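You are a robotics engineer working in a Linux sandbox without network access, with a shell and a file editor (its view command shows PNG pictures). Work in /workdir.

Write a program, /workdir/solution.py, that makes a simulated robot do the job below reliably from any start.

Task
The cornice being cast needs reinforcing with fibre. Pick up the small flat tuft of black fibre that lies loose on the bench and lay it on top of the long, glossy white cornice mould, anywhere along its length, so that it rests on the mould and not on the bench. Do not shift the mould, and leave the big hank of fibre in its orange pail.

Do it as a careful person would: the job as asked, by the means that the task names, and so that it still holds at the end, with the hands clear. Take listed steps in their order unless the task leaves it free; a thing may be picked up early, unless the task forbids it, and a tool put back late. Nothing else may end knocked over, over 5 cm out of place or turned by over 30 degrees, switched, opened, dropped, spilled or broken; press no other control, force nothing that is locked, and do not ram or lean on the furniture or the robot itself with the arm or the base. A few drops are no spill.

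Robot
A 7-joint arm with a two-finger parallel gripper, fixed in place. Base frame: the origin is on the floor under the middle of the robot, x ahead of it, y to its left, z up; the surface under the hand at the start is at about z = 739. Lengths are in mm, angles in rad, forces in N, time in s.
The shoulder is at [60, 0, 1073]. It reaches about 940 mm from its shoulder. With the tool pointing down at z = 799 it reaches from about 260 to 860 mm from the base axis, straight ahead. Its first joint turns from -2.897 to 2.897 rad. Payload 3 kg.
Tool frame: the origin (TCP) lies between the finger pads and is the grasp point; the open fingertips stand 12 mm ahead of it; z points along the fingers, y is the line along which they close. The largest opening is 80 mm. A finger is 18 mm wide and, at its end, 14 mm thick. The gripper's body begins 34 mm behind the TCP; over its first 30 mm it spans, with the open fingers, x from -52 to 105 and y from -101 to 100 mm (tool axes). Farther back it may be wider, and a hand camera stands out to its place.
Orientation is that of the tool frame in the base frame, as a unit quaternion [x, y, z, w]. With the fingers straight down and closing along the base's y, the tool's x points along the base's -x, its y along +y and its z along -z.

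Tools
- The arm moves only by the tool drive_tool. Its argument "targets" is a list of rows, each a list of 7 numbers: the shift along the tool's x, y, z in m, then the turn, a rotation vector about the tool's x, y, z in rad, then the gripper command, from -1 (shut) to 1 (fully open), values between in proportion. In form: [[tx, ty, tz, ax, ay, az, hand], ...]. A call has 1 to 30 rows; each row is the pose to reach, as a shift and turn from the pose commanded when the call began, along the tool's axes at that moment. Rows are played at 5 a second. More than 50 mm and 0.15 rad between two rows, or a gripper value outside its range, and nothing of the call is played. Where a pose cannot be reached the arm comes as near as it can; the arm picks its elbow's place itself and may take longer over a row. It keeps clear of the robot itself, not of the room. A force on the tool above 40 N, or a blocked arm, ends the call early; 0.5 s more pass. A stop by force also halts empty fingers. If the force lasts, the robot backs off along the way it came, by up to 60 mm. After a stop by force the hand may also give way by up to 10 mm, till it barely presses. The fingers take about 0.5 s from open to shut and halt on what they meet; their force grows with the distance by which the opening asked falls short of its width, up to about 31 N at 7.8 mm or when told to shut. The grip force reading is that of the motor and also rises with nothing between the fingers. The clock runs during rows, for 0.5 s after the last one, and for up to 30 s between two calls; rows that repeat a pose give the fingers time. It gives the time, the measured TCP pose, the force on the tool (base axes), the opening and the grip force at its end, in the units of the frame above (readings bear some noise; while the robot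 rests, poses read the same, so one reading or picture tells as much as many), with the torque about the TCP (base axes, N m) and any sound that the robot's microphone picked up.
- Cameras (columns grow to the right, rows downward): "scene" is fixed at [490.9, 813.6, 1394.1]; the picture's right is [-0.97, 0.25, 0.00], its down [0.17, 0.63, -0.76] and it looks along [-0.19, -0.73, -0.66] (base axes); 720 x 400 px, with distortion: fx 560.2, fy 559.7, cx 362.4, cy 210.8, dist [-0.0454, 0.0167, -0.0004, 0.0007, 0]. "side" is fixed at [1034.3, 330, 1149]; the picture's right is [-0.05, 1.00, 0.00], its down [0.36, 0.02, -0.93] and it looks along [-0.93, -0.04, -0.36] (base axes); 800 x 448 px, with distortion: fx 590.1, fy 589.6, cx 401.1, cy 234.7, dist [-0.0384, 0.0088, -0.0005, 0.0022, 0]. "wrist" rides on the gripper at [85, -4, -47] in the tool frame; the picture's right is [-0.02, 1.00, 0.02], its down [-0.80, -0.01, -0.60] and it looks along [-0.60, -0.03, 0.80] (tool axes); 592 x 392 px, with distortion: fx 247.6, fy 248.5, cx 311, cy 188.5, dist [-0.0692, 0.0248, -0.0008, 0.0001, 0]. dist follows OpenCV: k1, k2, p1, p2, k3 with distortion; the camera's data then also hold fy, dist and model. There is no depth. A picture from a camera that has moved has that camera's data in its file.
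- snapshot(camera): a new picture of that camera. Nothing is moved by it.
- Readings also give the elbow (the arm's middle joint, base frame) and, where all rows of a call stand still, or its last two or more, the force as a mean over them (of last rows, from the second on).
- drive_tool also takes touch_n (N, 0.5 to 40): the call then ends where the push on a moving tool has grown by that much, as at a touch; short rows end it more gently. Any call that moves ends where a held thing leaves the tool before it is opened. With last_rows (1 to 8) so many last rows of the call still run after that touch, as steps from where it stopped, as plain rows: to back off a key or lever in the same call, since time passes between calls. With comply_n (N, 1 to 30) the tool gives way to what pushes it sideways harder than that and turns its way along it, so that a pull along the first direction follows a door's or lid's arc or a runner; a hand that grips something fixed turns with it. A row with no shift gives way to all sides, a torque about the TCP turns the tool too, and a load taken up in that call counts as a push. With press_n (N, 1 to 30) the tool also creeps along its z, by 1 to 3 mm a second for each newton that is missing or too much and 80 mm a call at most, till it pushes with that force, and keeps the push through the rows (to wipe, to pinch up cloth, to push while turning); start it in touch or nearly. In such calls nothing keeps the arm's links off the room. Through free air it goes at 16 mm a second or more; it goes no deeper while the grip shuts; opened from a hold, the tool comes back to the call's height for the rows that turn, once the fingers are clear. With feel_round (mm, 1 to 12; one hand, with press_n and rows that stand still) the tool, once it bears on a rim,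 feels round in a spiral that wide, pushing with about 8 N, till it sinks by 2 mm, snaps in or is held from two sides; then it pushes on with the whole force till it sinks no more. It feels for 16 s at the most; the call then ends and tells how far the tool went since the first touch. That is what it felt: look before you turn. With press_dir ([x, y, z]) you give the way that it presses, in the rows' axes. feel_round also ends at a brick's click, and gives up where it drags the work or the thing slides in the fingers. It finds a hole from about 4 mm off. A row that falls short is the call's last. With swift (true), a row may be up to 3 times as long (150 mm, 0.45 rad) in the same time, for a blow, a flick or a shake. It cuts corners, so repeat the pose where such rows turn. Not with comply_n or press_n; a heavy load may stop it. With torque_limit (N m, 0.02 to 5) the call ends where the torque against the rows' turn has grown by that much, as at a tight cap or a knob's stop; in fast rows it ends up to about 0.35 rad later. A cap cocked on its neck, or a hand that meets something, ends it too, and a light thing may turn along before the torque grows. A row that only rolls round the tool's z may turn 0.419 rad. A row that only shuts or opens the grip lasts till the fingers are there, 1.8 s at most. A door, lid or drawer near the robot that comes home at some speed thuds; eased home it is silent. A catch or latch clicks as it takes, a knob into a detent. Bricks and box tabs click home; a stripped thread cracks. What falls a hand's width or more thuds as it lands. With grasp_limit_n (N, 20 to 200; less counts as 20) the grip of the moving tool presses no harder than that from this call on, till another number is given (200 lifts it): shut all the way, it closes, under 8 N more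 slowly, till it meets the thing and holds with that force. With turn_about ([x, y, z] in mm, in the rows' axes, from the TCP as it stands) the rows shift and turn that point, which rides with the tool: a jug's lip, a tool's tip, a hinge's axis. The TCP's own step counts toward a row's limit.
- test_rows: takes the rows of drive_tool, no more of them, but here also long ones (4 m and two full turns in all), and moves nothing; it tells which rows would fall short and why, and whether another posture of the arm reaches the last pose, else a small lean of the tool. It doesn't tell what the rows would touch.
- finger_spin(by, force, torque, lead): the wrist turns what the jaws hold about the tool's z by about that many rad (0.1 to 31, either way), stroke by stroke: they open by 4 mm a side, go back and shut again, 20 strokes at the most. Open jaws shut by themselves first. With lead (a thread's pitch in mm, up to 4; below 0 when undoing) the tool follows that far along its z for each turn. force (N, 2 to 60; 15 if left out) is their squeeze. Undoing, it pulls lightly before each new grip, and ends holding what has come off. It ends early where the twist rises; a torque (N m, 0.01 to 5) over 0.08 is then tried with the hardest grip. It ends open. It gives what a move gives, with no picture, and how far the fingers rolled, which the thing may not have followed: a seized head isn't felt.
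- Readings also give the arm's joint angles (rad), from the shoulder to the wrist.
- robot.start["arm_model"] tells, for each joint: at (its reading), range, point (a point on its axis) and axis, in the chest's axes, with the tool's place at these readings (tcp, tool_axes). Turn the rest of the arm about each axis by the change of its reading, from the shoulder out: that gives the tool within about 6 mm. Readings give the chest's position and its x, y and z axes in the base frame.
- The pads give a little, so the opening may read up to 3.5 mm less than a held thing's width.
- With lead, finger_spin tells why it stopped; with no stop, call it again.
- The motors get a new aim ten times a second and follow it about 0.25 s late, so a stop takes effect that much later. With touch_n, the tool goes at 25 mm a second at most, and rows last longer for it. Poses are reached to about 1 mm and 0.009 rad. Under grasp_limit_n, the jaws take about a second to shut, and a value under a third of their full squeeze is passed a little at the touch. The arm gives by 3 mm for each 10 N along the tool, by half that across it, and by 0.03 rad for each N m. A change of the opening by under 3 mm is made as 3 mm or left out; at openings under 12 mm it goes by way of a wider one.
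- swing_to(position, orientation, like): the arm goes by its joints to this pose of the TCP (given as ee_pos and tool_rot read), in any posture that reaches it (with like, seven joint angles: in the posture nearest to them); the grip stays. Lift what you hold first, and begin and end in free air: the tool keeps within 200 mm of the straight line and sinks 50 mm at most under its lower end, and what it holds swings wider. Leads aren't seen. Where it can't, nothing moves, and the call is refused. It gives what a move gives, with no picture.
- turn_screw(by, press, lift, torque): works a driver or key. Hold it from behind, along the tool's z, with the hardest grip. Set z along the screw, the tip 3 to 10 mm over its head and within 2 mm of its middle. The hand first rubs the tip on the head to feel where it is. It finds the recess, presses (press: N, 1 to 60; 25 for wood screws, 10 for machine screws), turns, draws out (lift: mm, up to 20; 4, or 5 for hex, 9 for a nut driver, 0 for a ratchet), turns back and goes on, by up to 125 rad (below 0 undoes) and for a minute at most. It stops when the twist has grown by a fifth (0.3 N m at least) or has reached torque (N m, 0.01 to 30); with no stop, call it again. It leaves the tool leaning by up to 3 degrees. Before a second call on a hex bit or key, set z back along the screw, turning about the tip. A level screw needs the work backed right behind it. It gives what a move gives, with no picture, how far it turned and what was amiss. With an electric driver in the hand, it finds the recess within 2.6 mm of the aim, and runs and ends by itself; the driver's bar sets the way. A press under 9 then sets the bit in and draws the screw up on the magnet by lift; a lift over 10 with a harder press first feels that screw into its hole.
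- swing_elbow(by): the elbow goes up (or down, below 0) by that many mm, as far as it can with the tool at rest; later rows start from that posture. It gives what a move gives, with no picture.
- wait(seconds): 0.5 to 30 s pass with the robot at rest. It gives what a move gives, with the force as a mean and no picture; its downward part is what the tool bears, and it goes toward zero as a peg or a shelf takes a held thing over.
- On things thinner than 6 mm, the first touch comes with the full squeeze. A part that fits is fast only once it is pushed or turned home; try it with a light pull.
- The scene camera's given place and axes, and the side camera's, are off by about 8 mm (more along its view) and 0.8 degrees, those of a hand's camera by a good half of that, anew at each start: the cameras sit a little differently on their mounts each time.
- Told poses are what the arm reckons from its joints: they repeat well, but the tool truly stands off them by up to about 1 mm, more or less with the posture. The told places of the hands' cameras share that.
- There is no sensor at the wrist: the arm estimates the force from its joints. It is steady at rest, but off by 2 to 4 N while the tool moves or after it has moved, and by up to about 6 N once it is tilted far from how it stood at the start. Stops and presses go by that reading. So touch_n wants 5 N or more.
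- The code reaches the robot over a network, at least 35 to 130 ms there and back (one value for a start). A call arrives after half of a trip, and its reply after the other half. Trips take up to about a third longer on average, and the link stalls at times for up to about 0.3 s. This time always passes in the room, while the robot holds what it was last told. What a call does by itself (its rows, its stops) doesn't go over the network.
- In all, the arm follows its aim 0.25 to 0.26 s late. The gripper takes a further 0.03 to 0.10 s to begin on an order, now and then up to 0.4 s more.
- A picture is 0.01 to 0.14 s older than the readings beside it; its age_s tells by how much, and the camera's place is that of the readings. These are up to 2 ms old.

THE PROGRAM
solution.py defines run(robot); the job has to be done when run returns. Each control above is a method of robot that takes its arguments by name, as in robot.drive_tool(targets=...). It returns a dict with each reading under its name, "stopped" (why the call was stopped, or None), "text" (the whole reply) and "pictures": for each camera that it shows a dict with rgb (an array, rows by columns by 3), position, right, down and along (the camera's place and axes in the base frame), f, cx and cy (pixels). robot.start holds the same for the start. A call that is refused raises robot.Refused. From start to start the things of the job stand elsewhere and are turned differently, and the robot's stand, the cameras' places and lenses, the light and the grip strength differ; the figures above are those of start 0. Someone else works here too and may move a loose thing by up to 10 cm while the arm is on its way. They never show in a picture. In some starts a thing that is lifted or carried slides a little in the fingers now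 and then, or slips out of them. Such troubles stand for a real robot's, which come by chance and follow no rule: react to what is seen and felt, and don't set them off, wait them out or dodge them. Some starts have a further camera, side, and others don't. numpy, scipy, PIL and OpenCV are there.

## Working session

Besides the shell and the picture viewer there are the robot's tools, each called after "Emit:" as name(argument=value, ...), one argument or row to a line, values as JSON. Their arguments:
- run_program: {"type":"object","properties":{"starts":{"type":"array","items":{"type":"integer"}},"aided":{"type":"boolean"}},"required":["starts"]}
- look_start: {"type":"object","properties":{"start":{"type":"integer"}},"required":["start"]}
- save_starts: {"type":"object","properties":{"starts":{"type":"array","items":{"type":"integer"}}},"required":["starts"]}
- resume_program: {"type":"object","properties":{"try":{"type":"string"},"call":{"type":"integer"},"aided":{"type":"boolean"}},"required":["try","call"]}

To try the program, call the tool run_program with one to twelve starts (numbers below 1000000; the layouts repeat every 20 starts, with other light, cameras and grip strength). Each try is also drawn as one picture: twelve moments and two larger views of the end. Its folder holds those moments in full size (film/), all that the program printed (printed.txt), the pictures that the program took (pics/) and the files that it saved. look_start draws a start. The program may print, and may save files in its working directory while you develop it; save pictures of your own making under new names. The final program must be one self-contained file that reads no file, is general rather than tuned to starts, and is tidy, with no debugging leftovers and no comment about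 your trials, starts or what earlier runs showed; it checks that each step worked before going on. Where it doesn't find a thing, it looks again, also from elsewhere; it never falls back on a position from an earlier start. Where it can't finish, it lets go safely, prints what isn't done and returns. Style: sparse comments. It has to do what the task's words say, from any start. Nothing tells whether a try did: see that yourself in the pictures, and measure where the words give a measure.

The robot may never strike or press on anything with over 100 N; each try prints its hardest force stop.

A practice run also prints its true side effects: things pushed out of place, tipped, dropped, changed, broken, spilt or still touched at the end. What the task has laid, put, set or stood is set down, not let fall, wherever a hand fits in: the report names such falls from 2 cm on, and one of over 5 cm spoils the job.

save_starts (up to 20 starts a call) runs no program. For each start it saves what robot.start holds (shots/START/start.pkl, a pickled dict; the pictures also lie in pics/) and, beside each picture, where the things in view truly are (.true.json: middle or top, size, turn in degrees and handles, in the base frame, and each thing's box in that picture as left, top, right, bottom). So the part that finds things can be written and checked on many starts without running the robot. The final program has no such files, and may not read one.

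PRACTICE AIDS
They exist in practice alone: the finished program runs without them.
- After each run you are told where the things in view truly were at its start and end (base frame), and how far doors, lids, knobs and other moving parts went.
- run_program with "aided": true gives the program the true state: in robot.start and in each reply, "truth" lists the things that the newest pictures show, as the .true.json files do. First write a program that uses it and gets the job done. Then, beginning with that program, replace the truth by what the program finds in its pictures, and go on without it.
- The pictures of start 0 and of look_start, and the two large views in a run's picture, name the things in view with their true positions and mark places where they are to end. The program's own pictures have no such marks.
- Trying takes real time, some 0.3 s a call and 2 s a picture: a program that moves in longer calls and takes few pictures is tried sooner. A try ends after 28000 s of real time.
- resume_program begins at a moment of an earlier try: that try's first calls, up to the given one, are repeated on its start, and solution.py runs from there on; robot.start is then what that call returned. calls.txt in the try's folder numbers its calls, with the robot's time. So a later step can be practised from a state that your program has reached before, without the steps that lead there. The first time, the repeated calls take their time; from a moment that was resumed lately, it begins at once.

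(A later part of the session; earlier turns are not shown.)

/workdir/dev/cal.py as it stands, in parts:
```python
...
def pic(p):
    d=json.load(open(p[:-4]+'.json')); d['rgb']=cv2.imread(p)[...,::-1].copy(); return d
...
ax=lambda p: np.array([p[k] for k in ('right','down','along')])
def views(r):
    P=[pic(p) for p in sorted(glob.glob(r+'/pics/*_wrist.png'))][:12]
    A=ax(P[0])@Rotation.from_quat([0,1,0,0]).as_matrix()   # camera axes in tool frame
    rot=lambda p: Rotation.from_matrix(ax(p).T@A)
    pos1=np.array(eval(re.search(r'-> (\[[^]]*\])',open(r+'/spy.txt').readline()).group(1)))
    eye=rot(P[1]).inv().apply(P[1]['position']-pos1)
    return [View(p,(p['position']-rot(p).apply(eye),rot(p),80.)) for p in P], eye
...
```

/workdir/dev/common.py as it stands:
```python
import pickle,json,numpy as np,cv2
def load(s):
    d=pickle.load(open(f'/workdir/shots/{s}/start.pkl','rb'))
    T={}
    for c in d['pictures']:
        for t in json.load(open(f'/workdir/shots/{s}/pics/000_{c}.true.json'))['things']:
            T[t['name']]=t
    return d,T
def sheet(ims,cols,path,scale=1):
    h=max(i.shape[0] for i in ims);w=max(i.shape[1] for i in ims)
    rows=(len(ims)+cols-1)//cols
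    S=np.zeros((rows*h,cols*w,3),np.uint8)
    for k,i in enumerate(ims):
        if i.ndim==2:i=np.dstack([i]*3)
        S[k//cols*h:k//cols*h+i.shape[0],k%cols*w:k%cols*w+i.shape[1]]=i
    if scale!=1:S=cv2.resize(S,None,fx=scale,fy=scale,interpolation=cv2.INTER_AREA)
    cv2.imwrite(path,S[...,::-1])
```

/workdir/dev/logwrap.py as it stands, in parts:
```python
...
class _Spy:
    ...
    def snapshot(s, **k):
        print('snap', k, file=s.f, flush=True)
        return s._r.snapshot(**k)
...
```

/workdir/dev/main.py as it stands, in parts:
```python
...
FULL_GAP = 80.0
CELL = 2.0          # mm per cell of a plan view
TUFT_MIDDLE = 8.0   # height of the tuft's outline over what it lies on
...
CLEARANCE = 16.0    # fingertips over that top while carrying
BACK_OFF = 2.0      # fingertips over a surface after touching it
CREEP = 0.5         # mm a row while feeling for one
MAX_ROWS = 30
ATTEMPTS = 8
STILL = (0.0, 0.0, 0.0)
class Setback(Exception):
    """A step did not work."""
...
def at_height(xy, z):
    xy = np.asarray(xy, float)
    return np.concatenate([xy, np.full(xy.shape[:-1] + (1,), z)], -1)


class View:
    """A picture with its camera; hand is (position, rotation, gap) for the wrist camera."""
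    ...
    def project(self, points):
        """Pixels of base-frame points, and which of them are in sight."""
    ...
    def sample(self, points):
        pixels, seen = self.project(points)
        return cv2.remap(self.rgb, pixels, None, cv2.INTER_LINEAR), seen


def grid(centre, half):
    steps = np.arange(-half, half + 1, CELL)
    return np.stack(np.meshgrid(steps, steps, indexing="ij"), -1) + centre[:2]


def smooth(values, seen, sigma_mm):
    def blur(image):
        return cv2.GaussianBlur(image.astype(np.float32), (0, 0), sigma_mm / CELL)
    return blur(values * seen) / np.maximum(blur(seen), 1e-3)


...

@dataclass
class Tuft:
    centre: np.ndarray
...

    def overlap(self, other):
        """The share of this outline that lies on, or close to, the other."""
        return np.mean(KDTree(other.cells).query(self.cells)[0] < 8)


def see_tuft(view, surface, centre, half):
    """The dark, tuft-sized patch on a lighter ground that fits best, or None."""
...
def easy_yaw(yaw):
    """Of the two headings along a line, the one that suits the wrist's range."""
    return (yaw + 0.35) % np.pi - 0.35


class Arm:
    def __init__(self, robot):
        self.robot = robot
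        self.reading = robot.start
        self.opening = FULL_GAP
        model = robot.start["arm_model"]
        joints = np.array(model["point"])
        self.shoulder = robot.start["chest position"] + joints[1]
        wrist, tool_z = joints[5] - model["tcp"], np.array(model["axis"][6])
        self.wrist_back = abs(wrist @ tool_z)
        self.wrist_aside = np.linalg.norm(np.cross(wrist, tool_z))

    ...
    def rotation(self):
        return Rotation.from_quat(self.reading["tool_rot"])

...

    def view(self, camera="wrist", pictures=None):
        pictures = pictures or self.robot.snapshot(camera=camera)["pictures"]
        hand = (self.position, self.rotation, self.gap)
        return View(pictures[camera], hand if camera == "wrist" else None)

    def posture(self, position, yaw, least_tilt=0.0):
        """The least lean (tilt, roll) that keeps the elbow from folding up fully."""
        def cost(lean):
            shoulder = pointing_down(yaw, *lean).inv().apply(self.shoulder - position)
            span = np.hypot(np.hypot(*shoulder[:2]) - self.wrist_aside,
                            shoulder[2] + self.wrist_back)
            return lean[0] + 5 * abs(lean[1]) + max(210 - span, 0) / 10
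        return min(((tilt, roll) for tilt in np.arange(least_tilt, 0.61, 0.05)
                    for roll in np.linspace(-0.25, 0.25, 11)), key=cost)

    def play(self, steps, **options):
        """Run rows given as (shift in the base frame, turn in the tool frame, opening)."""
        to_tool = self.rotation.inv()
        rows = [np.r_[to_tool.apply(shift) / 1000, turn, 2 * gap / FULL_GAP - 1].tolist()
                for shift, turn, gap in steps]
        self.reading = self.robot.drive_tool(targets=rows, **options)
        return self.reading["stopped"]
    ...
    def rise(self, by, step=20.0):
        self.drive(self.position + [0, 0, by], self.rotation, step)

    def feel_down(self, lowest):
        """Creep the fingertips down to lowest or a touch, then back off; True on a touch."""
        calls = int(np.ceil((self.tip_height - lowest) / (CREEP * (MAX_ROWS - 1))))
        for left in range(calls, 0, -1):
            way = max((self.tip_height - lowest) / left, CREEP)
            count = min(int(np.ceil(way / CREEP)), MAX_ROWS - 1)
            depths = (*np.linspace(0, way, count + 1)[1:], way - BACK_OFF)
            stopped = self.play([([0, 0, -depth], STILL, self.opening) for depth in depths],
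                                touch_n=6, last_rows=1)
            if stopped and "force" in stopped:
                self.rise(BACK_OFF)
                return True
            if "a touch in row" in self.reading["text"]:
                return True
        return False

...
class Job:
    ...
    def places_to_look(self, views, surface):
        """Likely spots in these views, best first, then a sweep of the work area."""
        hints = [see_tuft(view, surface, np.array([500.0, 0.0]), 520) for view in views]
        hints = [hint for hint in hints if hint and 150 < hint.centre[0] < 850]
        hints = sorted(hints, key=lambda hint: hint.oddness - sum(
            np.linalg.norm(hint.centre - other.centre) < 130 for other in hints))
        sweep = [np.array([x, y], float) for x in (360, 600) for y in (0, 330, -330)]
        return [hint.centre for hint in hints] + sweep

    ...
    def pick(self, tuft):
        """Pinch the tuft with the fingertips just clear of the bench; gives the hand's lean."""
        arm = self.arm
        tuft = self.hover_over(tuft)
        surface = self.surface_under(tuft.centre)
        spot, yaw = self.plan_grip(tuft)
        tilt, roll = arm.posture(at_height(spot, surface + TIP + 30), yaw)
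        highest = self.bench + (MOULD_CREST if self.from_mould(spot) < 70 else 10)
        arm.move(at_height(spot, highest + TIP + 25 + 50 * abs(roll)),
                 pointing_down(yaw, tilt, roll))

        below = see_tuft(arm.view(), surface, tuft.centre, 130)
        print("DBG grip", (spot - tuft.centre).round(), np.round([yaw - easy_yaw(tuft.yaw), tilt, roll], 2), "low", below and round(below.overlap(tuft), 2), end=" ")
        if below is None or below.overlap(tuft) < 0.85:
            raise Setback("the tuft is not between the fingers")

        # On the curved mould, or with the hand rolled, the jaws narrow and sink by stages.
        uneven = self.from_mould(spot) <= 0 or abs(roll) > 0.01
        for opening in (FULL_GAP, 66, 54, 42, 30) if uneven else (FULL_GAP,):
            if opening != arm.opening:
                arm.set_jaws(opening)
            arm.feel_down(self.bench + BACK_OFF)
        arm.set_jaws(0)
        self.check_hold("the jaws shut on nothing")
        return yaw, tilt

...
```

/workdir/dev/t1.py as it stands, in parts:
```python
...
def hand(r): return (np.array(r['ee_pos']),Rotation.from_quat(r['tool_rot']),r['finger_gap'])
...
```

View /workdir/dev/cal.png

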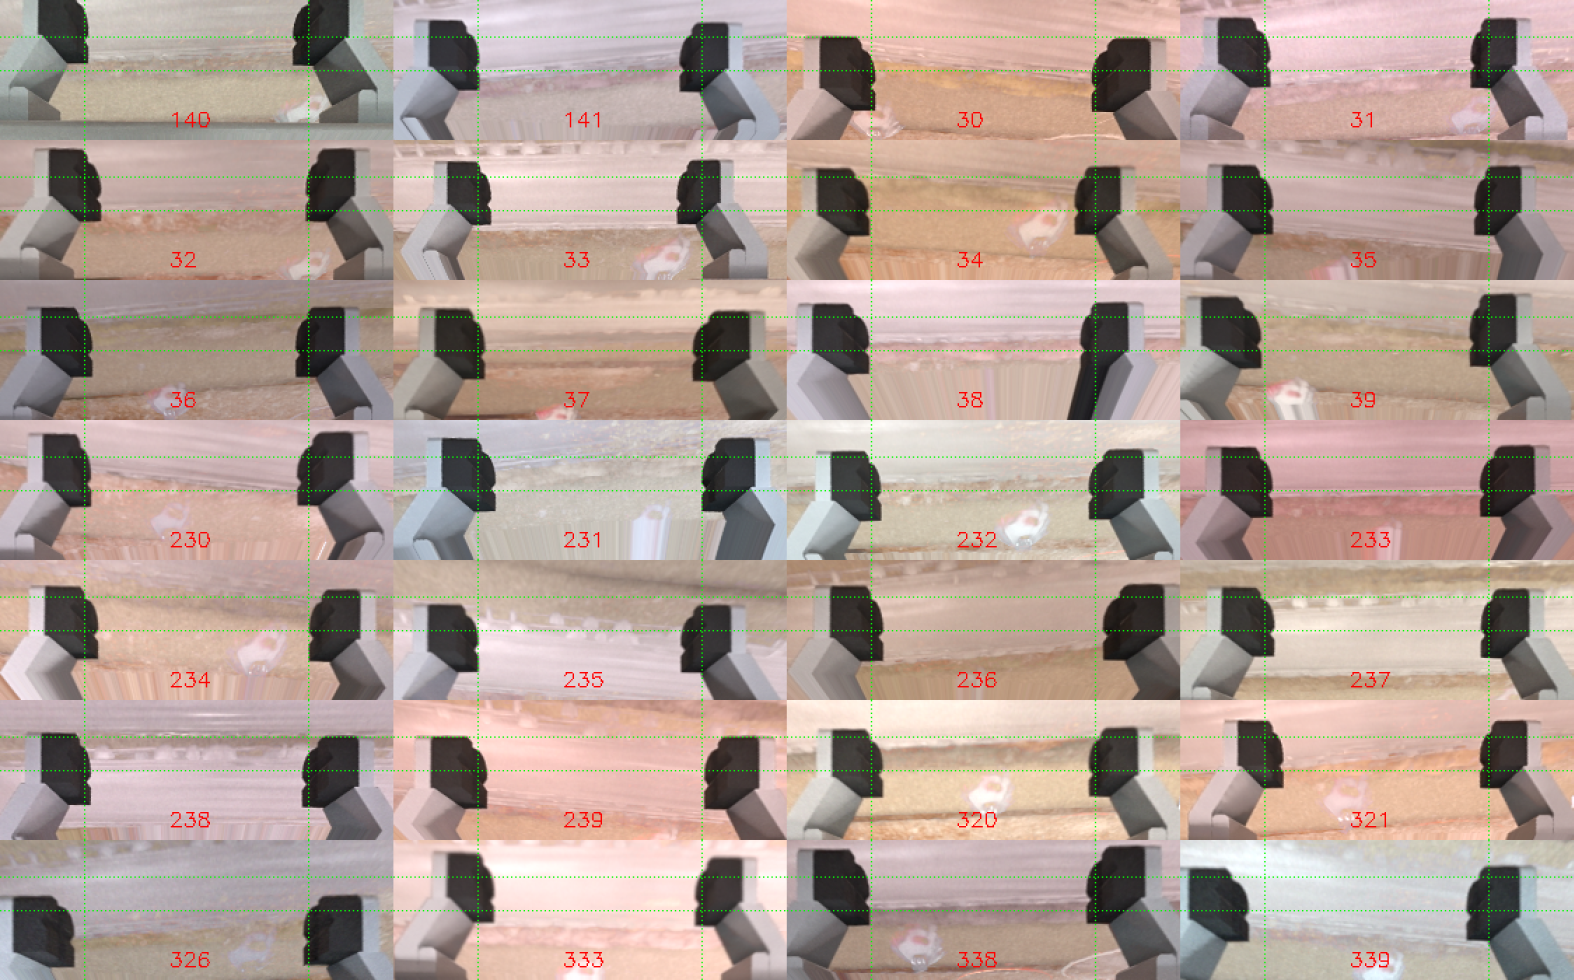

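```bash
cd /workdir && cat > dev/cal2.py <<'E'
from cal import *
SPAN=np.arange(-55,55.1,.5)
def across_jaws(v):
    pos,R,_=v.hand
    y,z=np.meshgrid(SPAN,np.arange(-10.,16))
    rgb,_=v.sample(pos+np.stack([0*y,y,z],-1)@R.as_matrix().T)
    return cv2.blur(rgb.max(-1),(3,3)).min(0)
def off(prof):
    slope=np.gradient(np.log(prof+20))
    left=SPAN[np.argmax(slope*(SPAN<-20))]; right=SPAN[np.argmin(slope*(SPAN>20))]
    return (left+right)/2, right-left
E=[]
for r in runs:
    s=int(r.split('start')[1]); d,T=load(s%20)
    V,eye=views(r); zb=T['front cornice mould']['foot_top_z'][0]; t=T['tuft of black fibre']; c=np.array(t['centre'][:2])
    hov=[v for v in V if abs(v.hand[0][2]-zb-120)<25]
    if not hov: continue
    v=hov[0]; tu=see_tuft(v,zb,c,200)
    jy=v.hand[1].apply([0,1,0])[:2]
    e=(tu.centre-c)@jy
    o=[off(np.max([across_jaws(w) for w in V[:k]],0)) for k in (1,2,3,5)]
    print(s,'err %.1f'%e,np.round(o,1).tolist(),'resid %.1f'%(e-o[-1][0]),'w %.0f'%tu.width); E.append((e,e-o[-1][0]))
print(np.std(E,0),np.mean(E,0),np.abs(E).max(0))
E
python3 dev/cal2.py
```

```text
140 err -2.4 [[0.5, 69.0], [-2.0, 74.0], [-2.0, 74.0], [-2.2, 73.5]] resid -0.2 w 50
141 err -3.8 [[-3.8, 72.5], [-3.8, 72.5], [-3.8, 72.5], [-3.8, 72.5]] resid -0.1 w 52
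30 err -0.6 [[0.0, 78.0], [0.0, 78.0], [0.0, 78.0], [0.0, 78.0]] resid -0.6 w 56
31 err -2.5 [[-2.2, 72.5], [-2.2, 72.5], [-2.2, 72.5], [-2.2, 72.5]] resid -0.3 w 55
32 err 1.1 [[2.2, 74.5], [2.5, 74.0], [2.5, 74.0], [2.5, 74.0]] resid -1.4 w 52
33 err -3.4 [[-2.5, 68.0], [-2.0, 67.0], [-2.0, 67.0], [-2.0, 67.0]] resid -1.4 w 56
34 err -6.0 [[-6.0, 71.0], [-4.0, 74.0], [-4.0, 74.0], [-4.0, 74.0]] resid -2.0 w 55
35 err -2.8 [[-1.2, 72.5], [-1.2, 72.5], [-1.2, 72.5], [-1.2, 72.5]] resid -1.6 w 58
36 err -1.9 [[-0.5, 74.0], [-1.0, 73.0], [-1.0, 73.0], [-1.0, 73.0]] resid -0.9 w 53
37 err -0.7 [[-0.8, 74.5], [-0.5, 75.0], [-0.5, 75.0], [-0.5, 75.0]] resid -0.2 w 59
38 err -5.8 [[-4.0, 76.0], [-3.5, 75.0], [-3.5, 75.0], [-3.5, 75.0]] resid -2.3 w 61
39 err -7.2 [[-4.0, 75.0], [-4.0, 75.0], [-4.0, 75.0], [-4.0, 75.0]] resid -3.2 w 58
230 err -2.3 [[7.5, 59.0], [-0.8, 74.5], [-0.8, 74.5], [-1.0, 74.0]] resid -1.3 w 52
231 err 1.2 [[-1.0, 67.0], [3.0, 74.0], [3.0, 74.0], [3.0, 74.0]] resid -1.8 w 56
232 err -1.0 [[-5.8, 63.5], [0.5, 75.0], [0.5, 75.0], [0.5, 75.0]] resid -1.5 w 56
233 err -1.6 [[-0.2, 75.5], [-0.2, 74.5], [-0.2, 74.5], [-0.2, 74.5]] resid -1.3 w 60
234 err 2.0 [[-1.5, 69.0], [2.5, 76.0], [2.5, 76.0], [2.5, 76.0]] resid -0.5 w 55
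235 err -4.2 [[-3.8, 73.5], [-3.8, 73.5], [-3.8, 73.5], [-3.8, 73.5]] resid -0.5 w 61
236 err 2.5 [[3.8, 80.5], [3.5, 79.0], [3.5, 79.0], [3.5, 79.0]] resid -1.0 w 55
237 err -1.4 [[0.2, 74.5], [0.0, 75.0], [0.2, 74.5], [0.2, 74.5]] resid -1.7 w 59
238 err 0.5 [[-0.2, 76.5], [0.0, 77.0], [0.0, 77.0], [-0.2, 76.5]] resid 0.8 w 61
239 err 2.8 [[1.8, 79.5], [2.0, 78.0], [2.0, 78.0], [2.0, 78.0]] resid 0.8 w 61
320 err -0.7 [[0.5, 75.0], [0.8, 74.5], [0.8, 74.5], [0.8, 74.5]] resid -1.5 w 52
321 err 2.2 [[7.0, 61.0], [1.8, 70.5], [1.8, 70.5], [1.8, 70.5]] resid 0.4 w 52
326 err -3.8 [[-6.0, 77.0], [-2.8, 82.5], [-2.8, 82.5], [-2.8, 82.5]] resid -1.1 w 59
333 err 1.9 [[1.5, 73.0], [1.8, 72.5], [1.8, 72.5], [1.8, 72.5]] resid 0.2 w 59
338 err -2.5 [[0.8, 72.5], [-2.0, 78.0], [-2.0, 78.0], [-2.0, 78.0]] resid -0.5 w 59
339 err -7.9 [[-4.5, 74.0], [-6.8, 78.5], [-6.8, 78.5], [-6.8, 78.5]] resid -1.1 w 60
[2.8688993  0.91177079] [-1.73406426 -0.92156426] [7.89128248 3.1616671 ]
```

```bash
cd /workdir && ls runs/012_start26/pics | head -12; ls runs/012_start26/pics | wc -l; ls runs/012_start38/pics | wc -l; python3 - <<'E'
s=open('/workdir/dev/main.py').read()
def rep(a,b):
    global s
    assert s.count(a)==1,(a,s.count(a))
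    s=s.replace(a,b)
def between(a,b,new):
    global s
    i=s.index(a); j=s.index(b,i)
    s=s[:i]+new+s[j:]
between('    def view(self, camera','    def posture(','''    def view(self, camera="wrist", pictures=None):
        pictures = pictures or self.robot.snapshot(camera=camera)["pictures"]
        if camera != "wrist":
            return View(pictures[camera])
        view = View(pictures[camera], (self.position, self.rotation, self.gap))
        view.origin -= self.rotation.apply([0, self.camera_error(view), 0])
        return view

    def camera_error(self, view):
        """How far to one side the open jaws' black pads appear in the wrist pictures."""
        span = np.arange(-55, 55.1, 0.5)
        y, z = np.meshgrid(span, np.arange(-10, 16))
        plane = self.position + np.stack([0 * y, y, z], -1) @ self.rotation.as_matrix().T
        if self.opening == FULL_GAP:
            level = cv2.blur(view.sample(plane)[0].max(-1), (3, 3)).min(0)
            self.jaw_profile = np.maximum(self.jaw_profile, level)
        slope = np.gradient(np.log(self.jaw_profile + 20))
        left, right = span[np.argmax(slope * (span < -20))], span[np.argmin(slope * (span > 20))]
        return np.clip((left + right) / 2, -12, 12) if 62 < right - left < 88 else 0.0

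''')
rep('''        self.opening = FULL_GAP
        model''','''        self.opening = FULL_GAP
        self.jaw_profile = 0.0  # brightest seen so far along the line through the pads
        model''')
rep('''"""Creep the fingertips down to lowest or a touch, then back off; True on a touch."""''','''"""Creep the fingertips down to lowest; at a touch, back off a little and give True."""''')
rep('''                return True
        return False
''','''                return True
        self.rise(max(lowest - self.tip_height, -2 * BACK_OFF), CREEP)
        return False
''')
s=s.replace("feel_down(self.bench + BACK_OFF)","feel_down(self.bench + PINCH_HEIGHT)")
rep('BACK_OFF = 2.0 ','PINCH_HEIGHT = 2.7  # fingertips over the bench while gripping\nBACK_OFF = 2.0 ')
open('/workdir/dev/main.py','w').write(s)
E
```

```text
000_scene.json
000_scene.png
000_side.json
000_side.png
000_wrist.json
000_wrist.png
002_wrist.json
002_wrist.png
004_wrist.json
004_wrist.png
007_wrist.json
007_wrist.png
146
626
```

```bash
cd /workdir && cat > dev/t2.py <<'E'
from cal import *
import main, pickle, os
def allviews(r):
    F=sorted(glob.glob(r+'/pics/*_wrist.png')); P=[pic(p) for p in F]
    A=ax(P[0])@Rotation.from_quat([0,1,0,0]).as_matrix()
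    rot=lambda p: Rotation.from_matrix(ax(p).T@A)
    line=[l for l in open(r+'/spy.txt') if '->' in l][0]
    pos1=np.array(eval(re.search(r'-> (\[[^]]*\])',line).group(1)))
    eye=rot(P[1]).inv().apply(P[1]['position']-pos1)
    return [(f,View(p,(p['position']-rot(p).apply(eye),rot(p),80.))) for f,p in zip(F,P)]
D=[]
for r in ['runs/012_start26','runs/012_start38','runs/016_start26','runs/016_start38']:
    s=int(r.split('start')[1]); d,T=load(s%20); zb=T['front cornice mould']['foot_top_z'][0]
    keep=[]
    for f,v in allviews(r)[1:]:
        pos=v.hand[0]
        small=cv2.resize(v.rgb,(74,49),interpolation=cv2.INTER_AREA)
        if any(np.abs(small-k).mean()<5 and np.percentile(np.abs(small-k),99.5)<45 for k in keep): continue
        keep.append(small)
        h=pos[2]-zb
        if h>200 and (pos[0]>500 or abs(pos[1])>300): continue
        D.append((f,v,zb,pos[:2]-([55,0] if h>200 else 0),280 if h>200 else 200 if h>100 else 130))
pickle.dump(D,open('dev/D.pkl','wb')); print(len(D))
E
python3 dev/t2.py
cat > dev/t3.py <<'E'
from cal import *
import pickle,time
D=pickle.load(open('dev/D.pkl','rb'))
ims=[];t0=time.time()
for k,(f,v,zb,c,half) in enumerate(D):
    t=see_tuft(v,zb,c,half)
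    im=np.clip(v.rgb*1.3,0,255).astype(np.uint8).copy()
    if t:
        px=v.project(at_height(t.cells,zb+8))[0]
        cv2.polylines(im,[cv2.convexHull(px.astype(np.int32))],True,(0,255,0) if t.whole else (255,255,0),2)
    cv2.putText(im,f'{k} {t.oddness:.2f} {t.length:.0f}x{t.width:.0f}' if t else f'{k} NONE',(10,40),0,1.3,(0,255,255) if t else (255,0,0),3)
    ims.append(im)
print((time.time()-t0)/len(D))
sel=[int(a) for a in sys.argv[1:]] or range(len(ims))
sheet([ims[i] for i in sel],9 if len(sel)>30 else 6,'dev/det.png',.34 if len(sel)>30 else .45)
E
python3 dev/t3.py
```

```text
186
0.014160495932384203
```

View /workdir/dev/det.png

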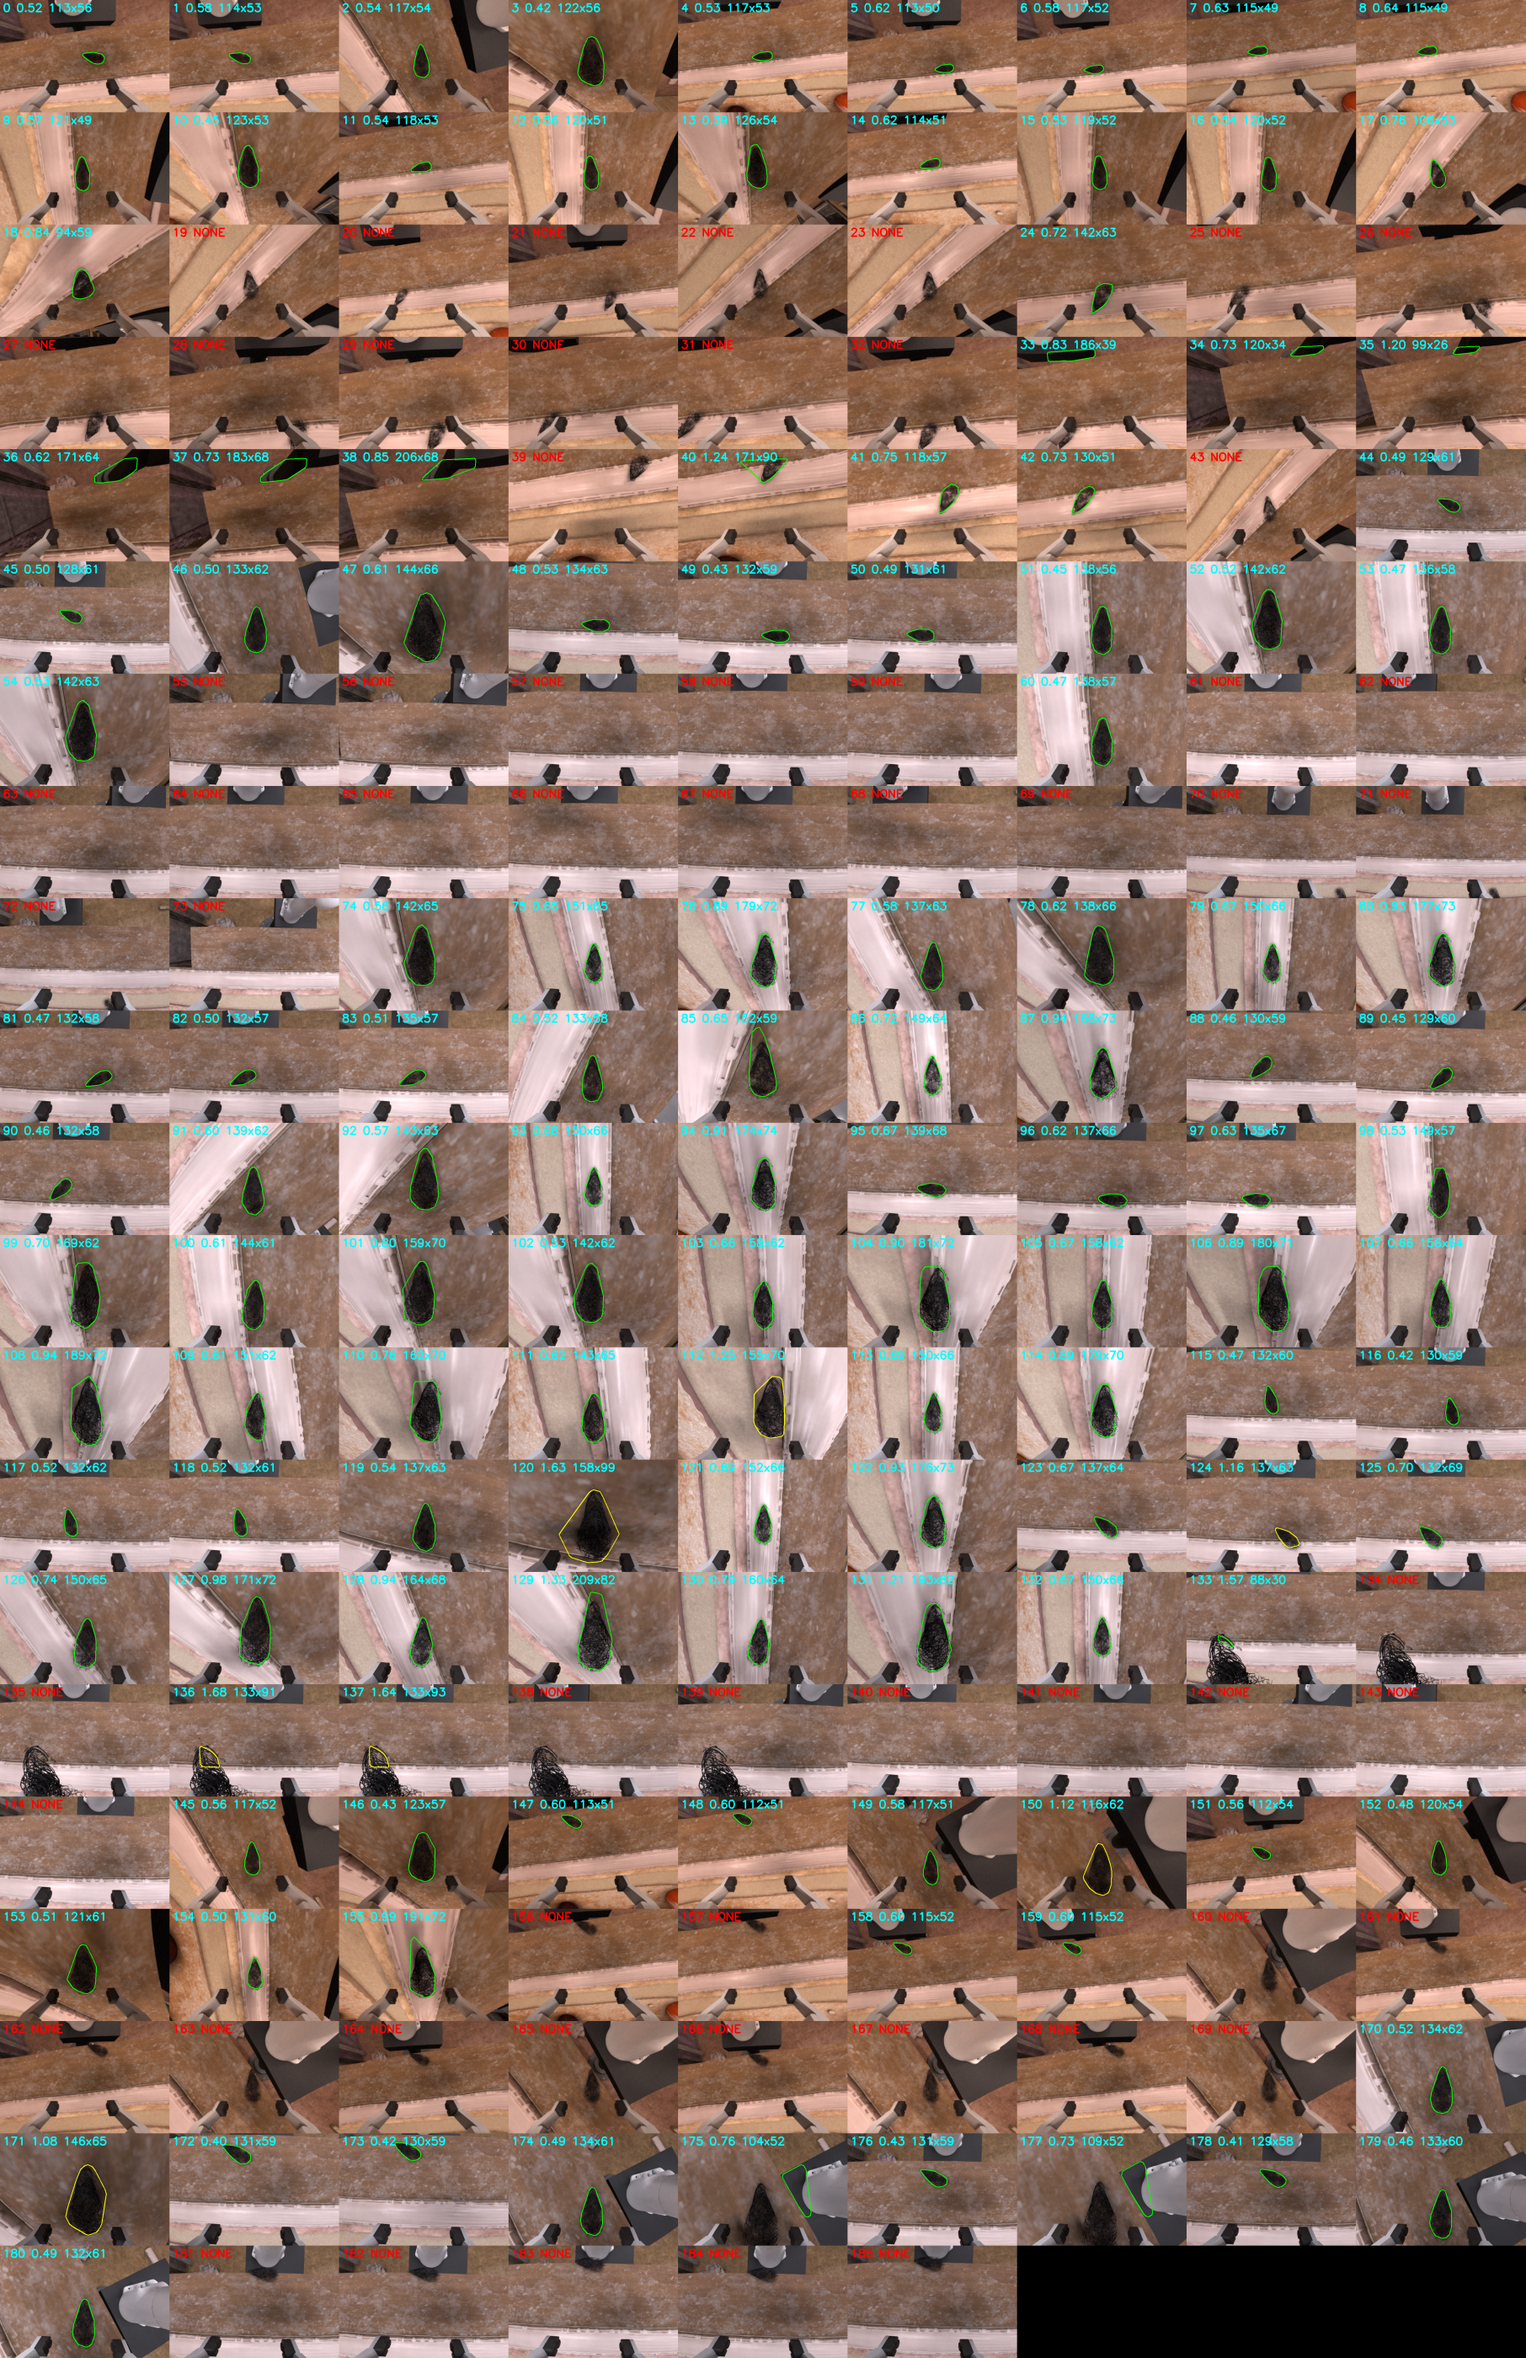

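```bash
cd /workdir && python3 - <<'E'
s=open('/workdir/dev/main.py').read()
def rep(a,b):
    global s
    assert s.count(a)==1,(a,s.count(a))
    s=s.replace(a,b)
def between(a,b,new):
    global s
    i=s.index(a); j=s.index(b,i)
    s=s[:i]+new+s[j:]
between('''
    def overlap(self''','''@dataclass
class Mould''','''

def shade_plan(view, surface, centre, half):
    """Plan view: cells, brightness, brightness against the surroundings, and what is in sight."""
    cells = grid(centre, half)
    rgb, seen = view.sample(at_height(cells, surface + TUFT_MIDDLE))
    level = smooth(rgb.max(-1), seen, 2.5) * seen
    ground = cv2.morphologyEx(level, cv2.MORPH_CLOSE, np.ones((45, 45), np.uint8))
    return cells, level, level / np.maximum(ground, 1), seen


def as_tuft(patch, cells, level, seen):
    """A dark patch as a Tuft, or None where its size, shape or darkness rule that out."""
    if not 1200 < patch.sum() * CELL ** 2 < 14000:
        return None
    points = cells[patch]
    axes = np.linalg.eigh(np.cov(points.T))[1]
    width, length = np.ptp(points @ axes, axis=0)
    away = ndimage.distance_transform_edt(~patch) * CELL
    ring = (away > 8) & (away < 22) & seen
    if not (55 < length < 220 and 20 < width < 100 and ring.sum() > 100):
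        return None
    darkness = np.percentile(level[patch], 20) / max(np.percentile(level[ring], 25), 1)
    filled = len(points) * CELL ** 2 / cv2.contourArea(cv2.convexHull(np.float32(points)))
    if darkness > 0.62 or filled < 0.7:
        return None
    whole = bool(seen[away < 5].all())
    oddness = (darkness + abs(np.log(length / 130)) + abs(np.log(width / 55))
               + max(1 - filled, 0) + (not whole) / 2)
    return Tuft(points.mean(0), np.arctan2(axes[1, 1], axes[0, 1]), length, width, points, whole, oddness)


def see_tuft(view, surface, centre, half):
    """The dark patch round centre that is most like the tuft, or None."""
    cells, level, shade, seen = shade_plan(view, surface, centre, half)
    found = []
    # The stricter cuts part the tuft from shadows and from dark things behind it.
    for darker_than, neck in ((0.62, 2), (0.52, 4), (0.56, 9)):
        dark = ndimage.binary_fill_holes(seen & (shade < darker_than))
        labels, _ = ndimage.label(ndimage.binary_opening(dark, iterations=neck))
        for number, box in enumerate(ndimage.find_objects(labels), 1):
            box = tuple(slice(max(s.start - 12, 0), s.stop + 12) for s in box)
            tuft = as_tuft(labels[box] == number, cells[box], level[box], seen[box])
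            if tuft and WORK_NEAR < tuft.centre[0] < WORK_FAR:
                found.append(tuft)
    return min(found, default=None,
               key=lambda tuft: tuft.oddness + np.linalg.norm(tuft.centre - centre) / (2 * half))


def still_there(view, surface, tuft):
    """Whether the place where the tuft was seen is still dark."""
    cells, _, shade, seen = shade_plan(view, surface, tuft.centre, 130)
    outline = KDTree(tuft.cells).query(cells, distance_upper_bound=CELL)[0] < CELL
    core = ndimage.binary_erosion(outline, iterations=3) & seen
    print("DBG still", round(np.mean(shade[core] < 0.7), 2), end=" ")
    return core.any() and np.mean(shade[core] < 0.7) > 0.8


''')
rep('MAX_ROWS = 30\n','WORK_NEAR, WORK_FAR = 190.0, 850.0\nMAX_ROWS = 30\n')
rep("        hints = [hint for hint in hints if hint and 150 < hint.centre[0] < 850]\n","        hints = list(filter(None, hints))\n")
between('''
        below = see_tuft(''','''            raise Setback("the tuft is not between''','''        print("DBG grip", (spot - tuft.centre).round(), np.round([yaw - easy_yaw(tuft.yaw), tilt, roll], 2), end=" ")
        if not still_there(arm.view(), surface, tuft):
''')
open('/workdir/dev/main.py','w').write(s)
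E
python3 dev/t3.py 2 3 17 18 19 20 21 22 23 24 33 34 35 36 37 38 39 40 43 46 47 75 76 85 99 104 112 120 129 150 155 156 157 160 161 163 164 165 167 169 171 175 177 181 182
```

```text
0.020386429243190313
```

View /workdir/dev/det.png

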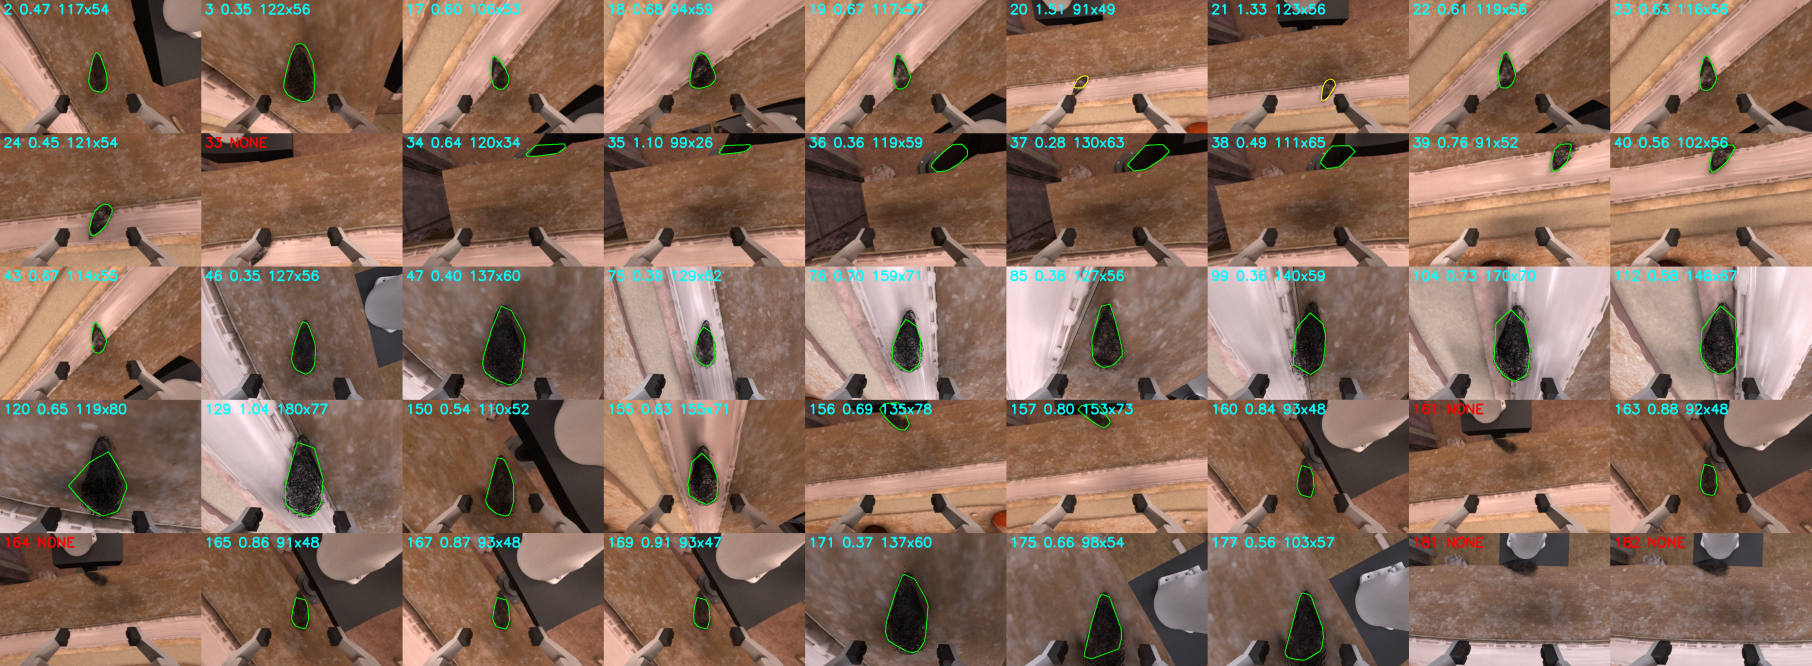

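```bash
cd /workdir && cat > dev/t4.py <<'E'
from cal import *
import pickle
D=pickle.load(open('dev/D.pkl','rb'))
for k in (34,35,36,37,38,156,160):
    f,v,zb,c,half=D[k]; t=see_tuft(v,zb,c,half); print(k,f,v.hand[0].round(),t.centre.round())
sheet([np.clip(D[k][1].rgb*1.6,0,255).astype(np.uint8) for k in (34,37)],2,'dev/det.png')
E
python3 dev/t4.py; sed -n 1,60p dev/t1.py
```

```text
34 runs/012_start26/pics/264_wrist.png [ 415. -390.  896.] [ 230. -249.]
35 runs/012_start26/pics/266_wrist.png [ 415. -272.  897.] [ 226. -169.]
36 runs/012_start26/pics/268_wrist.png [ 371. -448.  897.] [ 211. -301.]
37 runs/012_start26/pics/272_wrist.png [ 370. -385.  896.] [ 205. -248.]
38 runs/012_start26/pics/274_wrist.png [ 370. -265.  897.] [ 201. -166.]
156 runs/016_start26/pics/115_wrist.png [ 430.  104. 1009.] [221.  72.]
160 runs/016_start26/pics/126_wrist.png [247.  90. 868.] [250.  91.]
from common import *
import percep,time,glob
from percep import *
def hand(r): return (np.array(r['ee_pos']),Rotation.from_quat(r['tool_rot']),r['finger_gap'])
def terr(t,T):
    if t is None: return 'NONE'
    tt=T['tuft of black fibre'];k=np.array(tt['corners']);ax=k[:2].mean(0)-k[2:].mean(0)
    return f"{np.round(t.centre-tt['centre'][:2])} a{(np.degrees(t.yaw-np.arctan2(ax[1],ax[0]))+90)%180-90:.0f} {t.length:.0f}x{t.width:.0f} w{int(t.whole)} o{t.oddness:.2f}"
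def merr(m,T):
    if m is None: return 'NONE'
    mm=T['front cornice mould'];M=Mould(np.array(mm['centre'][:2]),np.radians(mm['yaw']+180),mm['size'][1])
    return f"off {M.offset(m.point):.0f} a{np.degrees(m.yaw-M.yaw):.1f} dw{m.width-M.width:.0f} s{percep.DBG[1]:.2f}"
if __name__=='__main__':
  for s in range(20):
    d,T=load(s); out=[]
    for c,p in d['pictures'].items():
        t0=time.time()
        v=View(p,hand(d) if c=='wrist' else None)
        out.append(c+' '+terr(see_tuft(v,d['ee_pos'][2]-265,np.array([480,0.]),500),T))
    print(s,' | '.join(out),round(time.time()-t0,2))
  ims=[]
  for f in sorted(glob.glob('../runs/004_*/log.pkl')):
    s=int(f.split('start')[1].split('/')[0]); d,T=load(s)
    L={t:View(r['pictures']['wrist'],hand(r)) for t,c,r in pickle.load(open(f,'rb'))}
    c=np.array(T['tuft of black fibre']['centre']); zb=T['front cornice mould']['foot_top_z'][0]; z0=d['ee_pos'][2]
    t0=time.time(); z=match_height(L['A'],L['B'],c,z0-450,z0-100); t1=time.time()
    print(s,'dz',z and round(z-zb,1),terr(see_tuft(L['B'],z,c,300),T),'|',merr(see_mould(L['B'],z,c,340),T),'|',merr(see_mould(L['C'],z,L['C'].origin,200),T),round(t1-t0,2),round(time.time()-t1,2))
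    rgb,seen=L['C'].sample(at_height(grid(L['C'].origin,200),z+20))
    im=np.zeros((201,330,3),np.uint8); im[:,:201]=rgb*(.5+.5*seen[...,None])
    p=percep.DBG[0][50:251]
    for i,v in enumerate(p):
        if np.isfinite(v): cv2.line(im,(201,i),(int(325+(v-np.nanmax(p))*120),i),(200,200,200))
    ims.append(im)
  sheet(ims,4,'x.png',1.25)
```

View /workdir/dev/det.png

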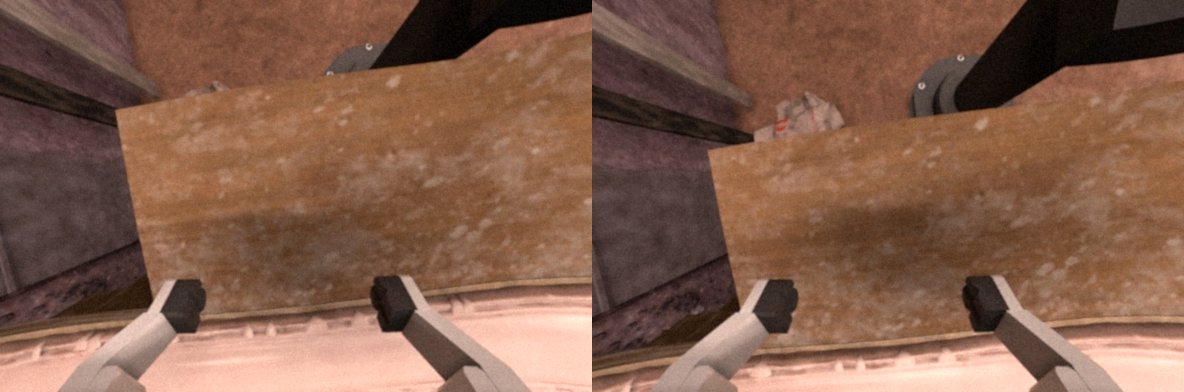

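```bash
cd /workdir && python3 - <<'E'
s=open('/workdir/dev/main.py').read()
def rep(a,b):
    global s
    assert s.count(a)==1,(a,s.count(a))
    s=s.replace(a,b)
rep('''    oddness = (darkness + abs(np.log(length / 130)) + abs(np.log(width / 55))
               + max(1 - filled, 0) + (not whole) / 2)
''','''    attached = np.mean(level[ring] < 1.3 * np.percentile(level[patch], 30) + 10)
    oddness = (darkness + abs(np.log(length / 130)) + abs(np.log(width / 55))
               + max(1 - filled, 0) + 4 * attached + (not whole) / 2)
''')
rep("for darker_than, neck in ((0.62, 2), (0.52, 4), (0.56, 9)):","for darker_than, neck, doubt in ((0.62, 2, 0.0), (0.52, 4, 0.15), (0.56, 9, 0.25)):")
rep('''                found.append(tuft)
''','''                tuft.oddness += doubt
                found.append(tuft)
''')
open('/workdir/dev/main.py','w').write(s)
E
cat > dev/t5.py <<'E'
from cal import *
import pickle,os
D=pickle.load(open('dev/D.pkl','rb'))
for k in (2,17,19,22,34,35,36,37,38,43,46,156,158,160,163,169,174):
    f,v,zb,c,half=D[k]; t=see_tuft(v,zb,c,half); print(k,t and round(t.oddness,2),end=' | ')
print()
done=set()
for r in sorted(glob.glob('runs/*'))+[f'shots/{i}' for i in range(20)]:
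    s=int(re.search(r'(\d+)$',r).group(1))
    if s in done or not os.path.exists(r+'/pics/000_wrist.png'): continue
    done.add(s); d,T=load(s%20); c=np.array(T['tuft of black fibre']['centre'][:2])
    w=pic(r+'/pics/000_wrist.png'); R=Rotation.from_quat([0,1,0,0]); pos=w['position']-R.apply([90,0,-47])
    V=[View(w,(pos,R,80.))]+[View(pic(f)) for f in (r+'/pics/000_scene.png',r+'/pics/000_side.png') if os.path.exists(f)]
    sp=Job.places_to_look(None,V,pos[2]-265)
    print(s,[int(np.linalg.norm(p-c)) for p in sp[:-6]],end=' | ')
E
python3 dev/t5.py; echo; python3 dev/cal2.py | tail -1
```

```text
2 0.47 | 17 0.6 | 19 0.74 | 22 0.67 | 34 0.64 | 35 1.1 | 36 0.58 | 37 0.57 | 38 0.75 | 43 0.76 | 46 0.44 | 156 1.54 | 158 0.51 | 160 1.43 | 163 1.51 | 169 1.55 | 174 0.42 | 
0 [12, 7, 25] | 8 [130, 39, 53] | 1 [39, 56, 31] | 10 [18, 13] | 14 [16, 2, 100] | 15 [85, 38, 2] | 16 [4, 14] | 18 [26, 15] | 3 [67, 66, 74] | 4 [7, 15] | 5 [6, 3, 15] | 6 [16, 5, 13] | 7 [3, 29, 50] | 20 [75, 12, 32] | 21 [27, 121, 61] | 22 [80, 44, 28] | 23 [20, 81, 76] | 24 [19, 10, 25] | 25 [9, 10, 17] | 26 [52, 63, 123] | 27 [48, 45, 113] | 28 [30, 39] | 29 [17, 39, 7] | 140 [3, 15, 61] | 141 [3, 5, 19] | 30 [8, 33] | 31 [8, 70, 5] | 32 [2, 37, 13] | 33 [18, 55, 27] | 34 [7, 70, 15] | 35 [4, 18, 55] | 36 [38, 101, 37] | 37 [16, 17, 34] | 38 [19, 56, 54] | 39 [69, 32, 27] | 230 [17, 94, 1] | 231 [40, 97, 14] | 232 [0, 10, 12] | 233 [3, 29, 33] | 234 [40, 124, 19] | 235 [44, 72] | 236 [29, 19, 46] | 237 [61, 32, 59] | 238 [38, 52, 39] | 239 [20, 27, 113] | 320 [10, 106, 30] | 321 [62, 13] | 326 [21, 37, 39] | 333 [8, 5, 3] | 338 [93, 41, 49] | 339 [12, 13, 28] | 2 [4, 7, 31] | 9 [55, 31, 191] | 11 [32, 116, 26] | 12 [53, 54, 89] | 13 [20, 10, 48] | 17 [46, 8, 114] | 19 [11, 10, 28] | 
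[2.8688993  0.91177079] [-1.73406426 -0.92156426] [7.89128248 3.1616671 ]
```

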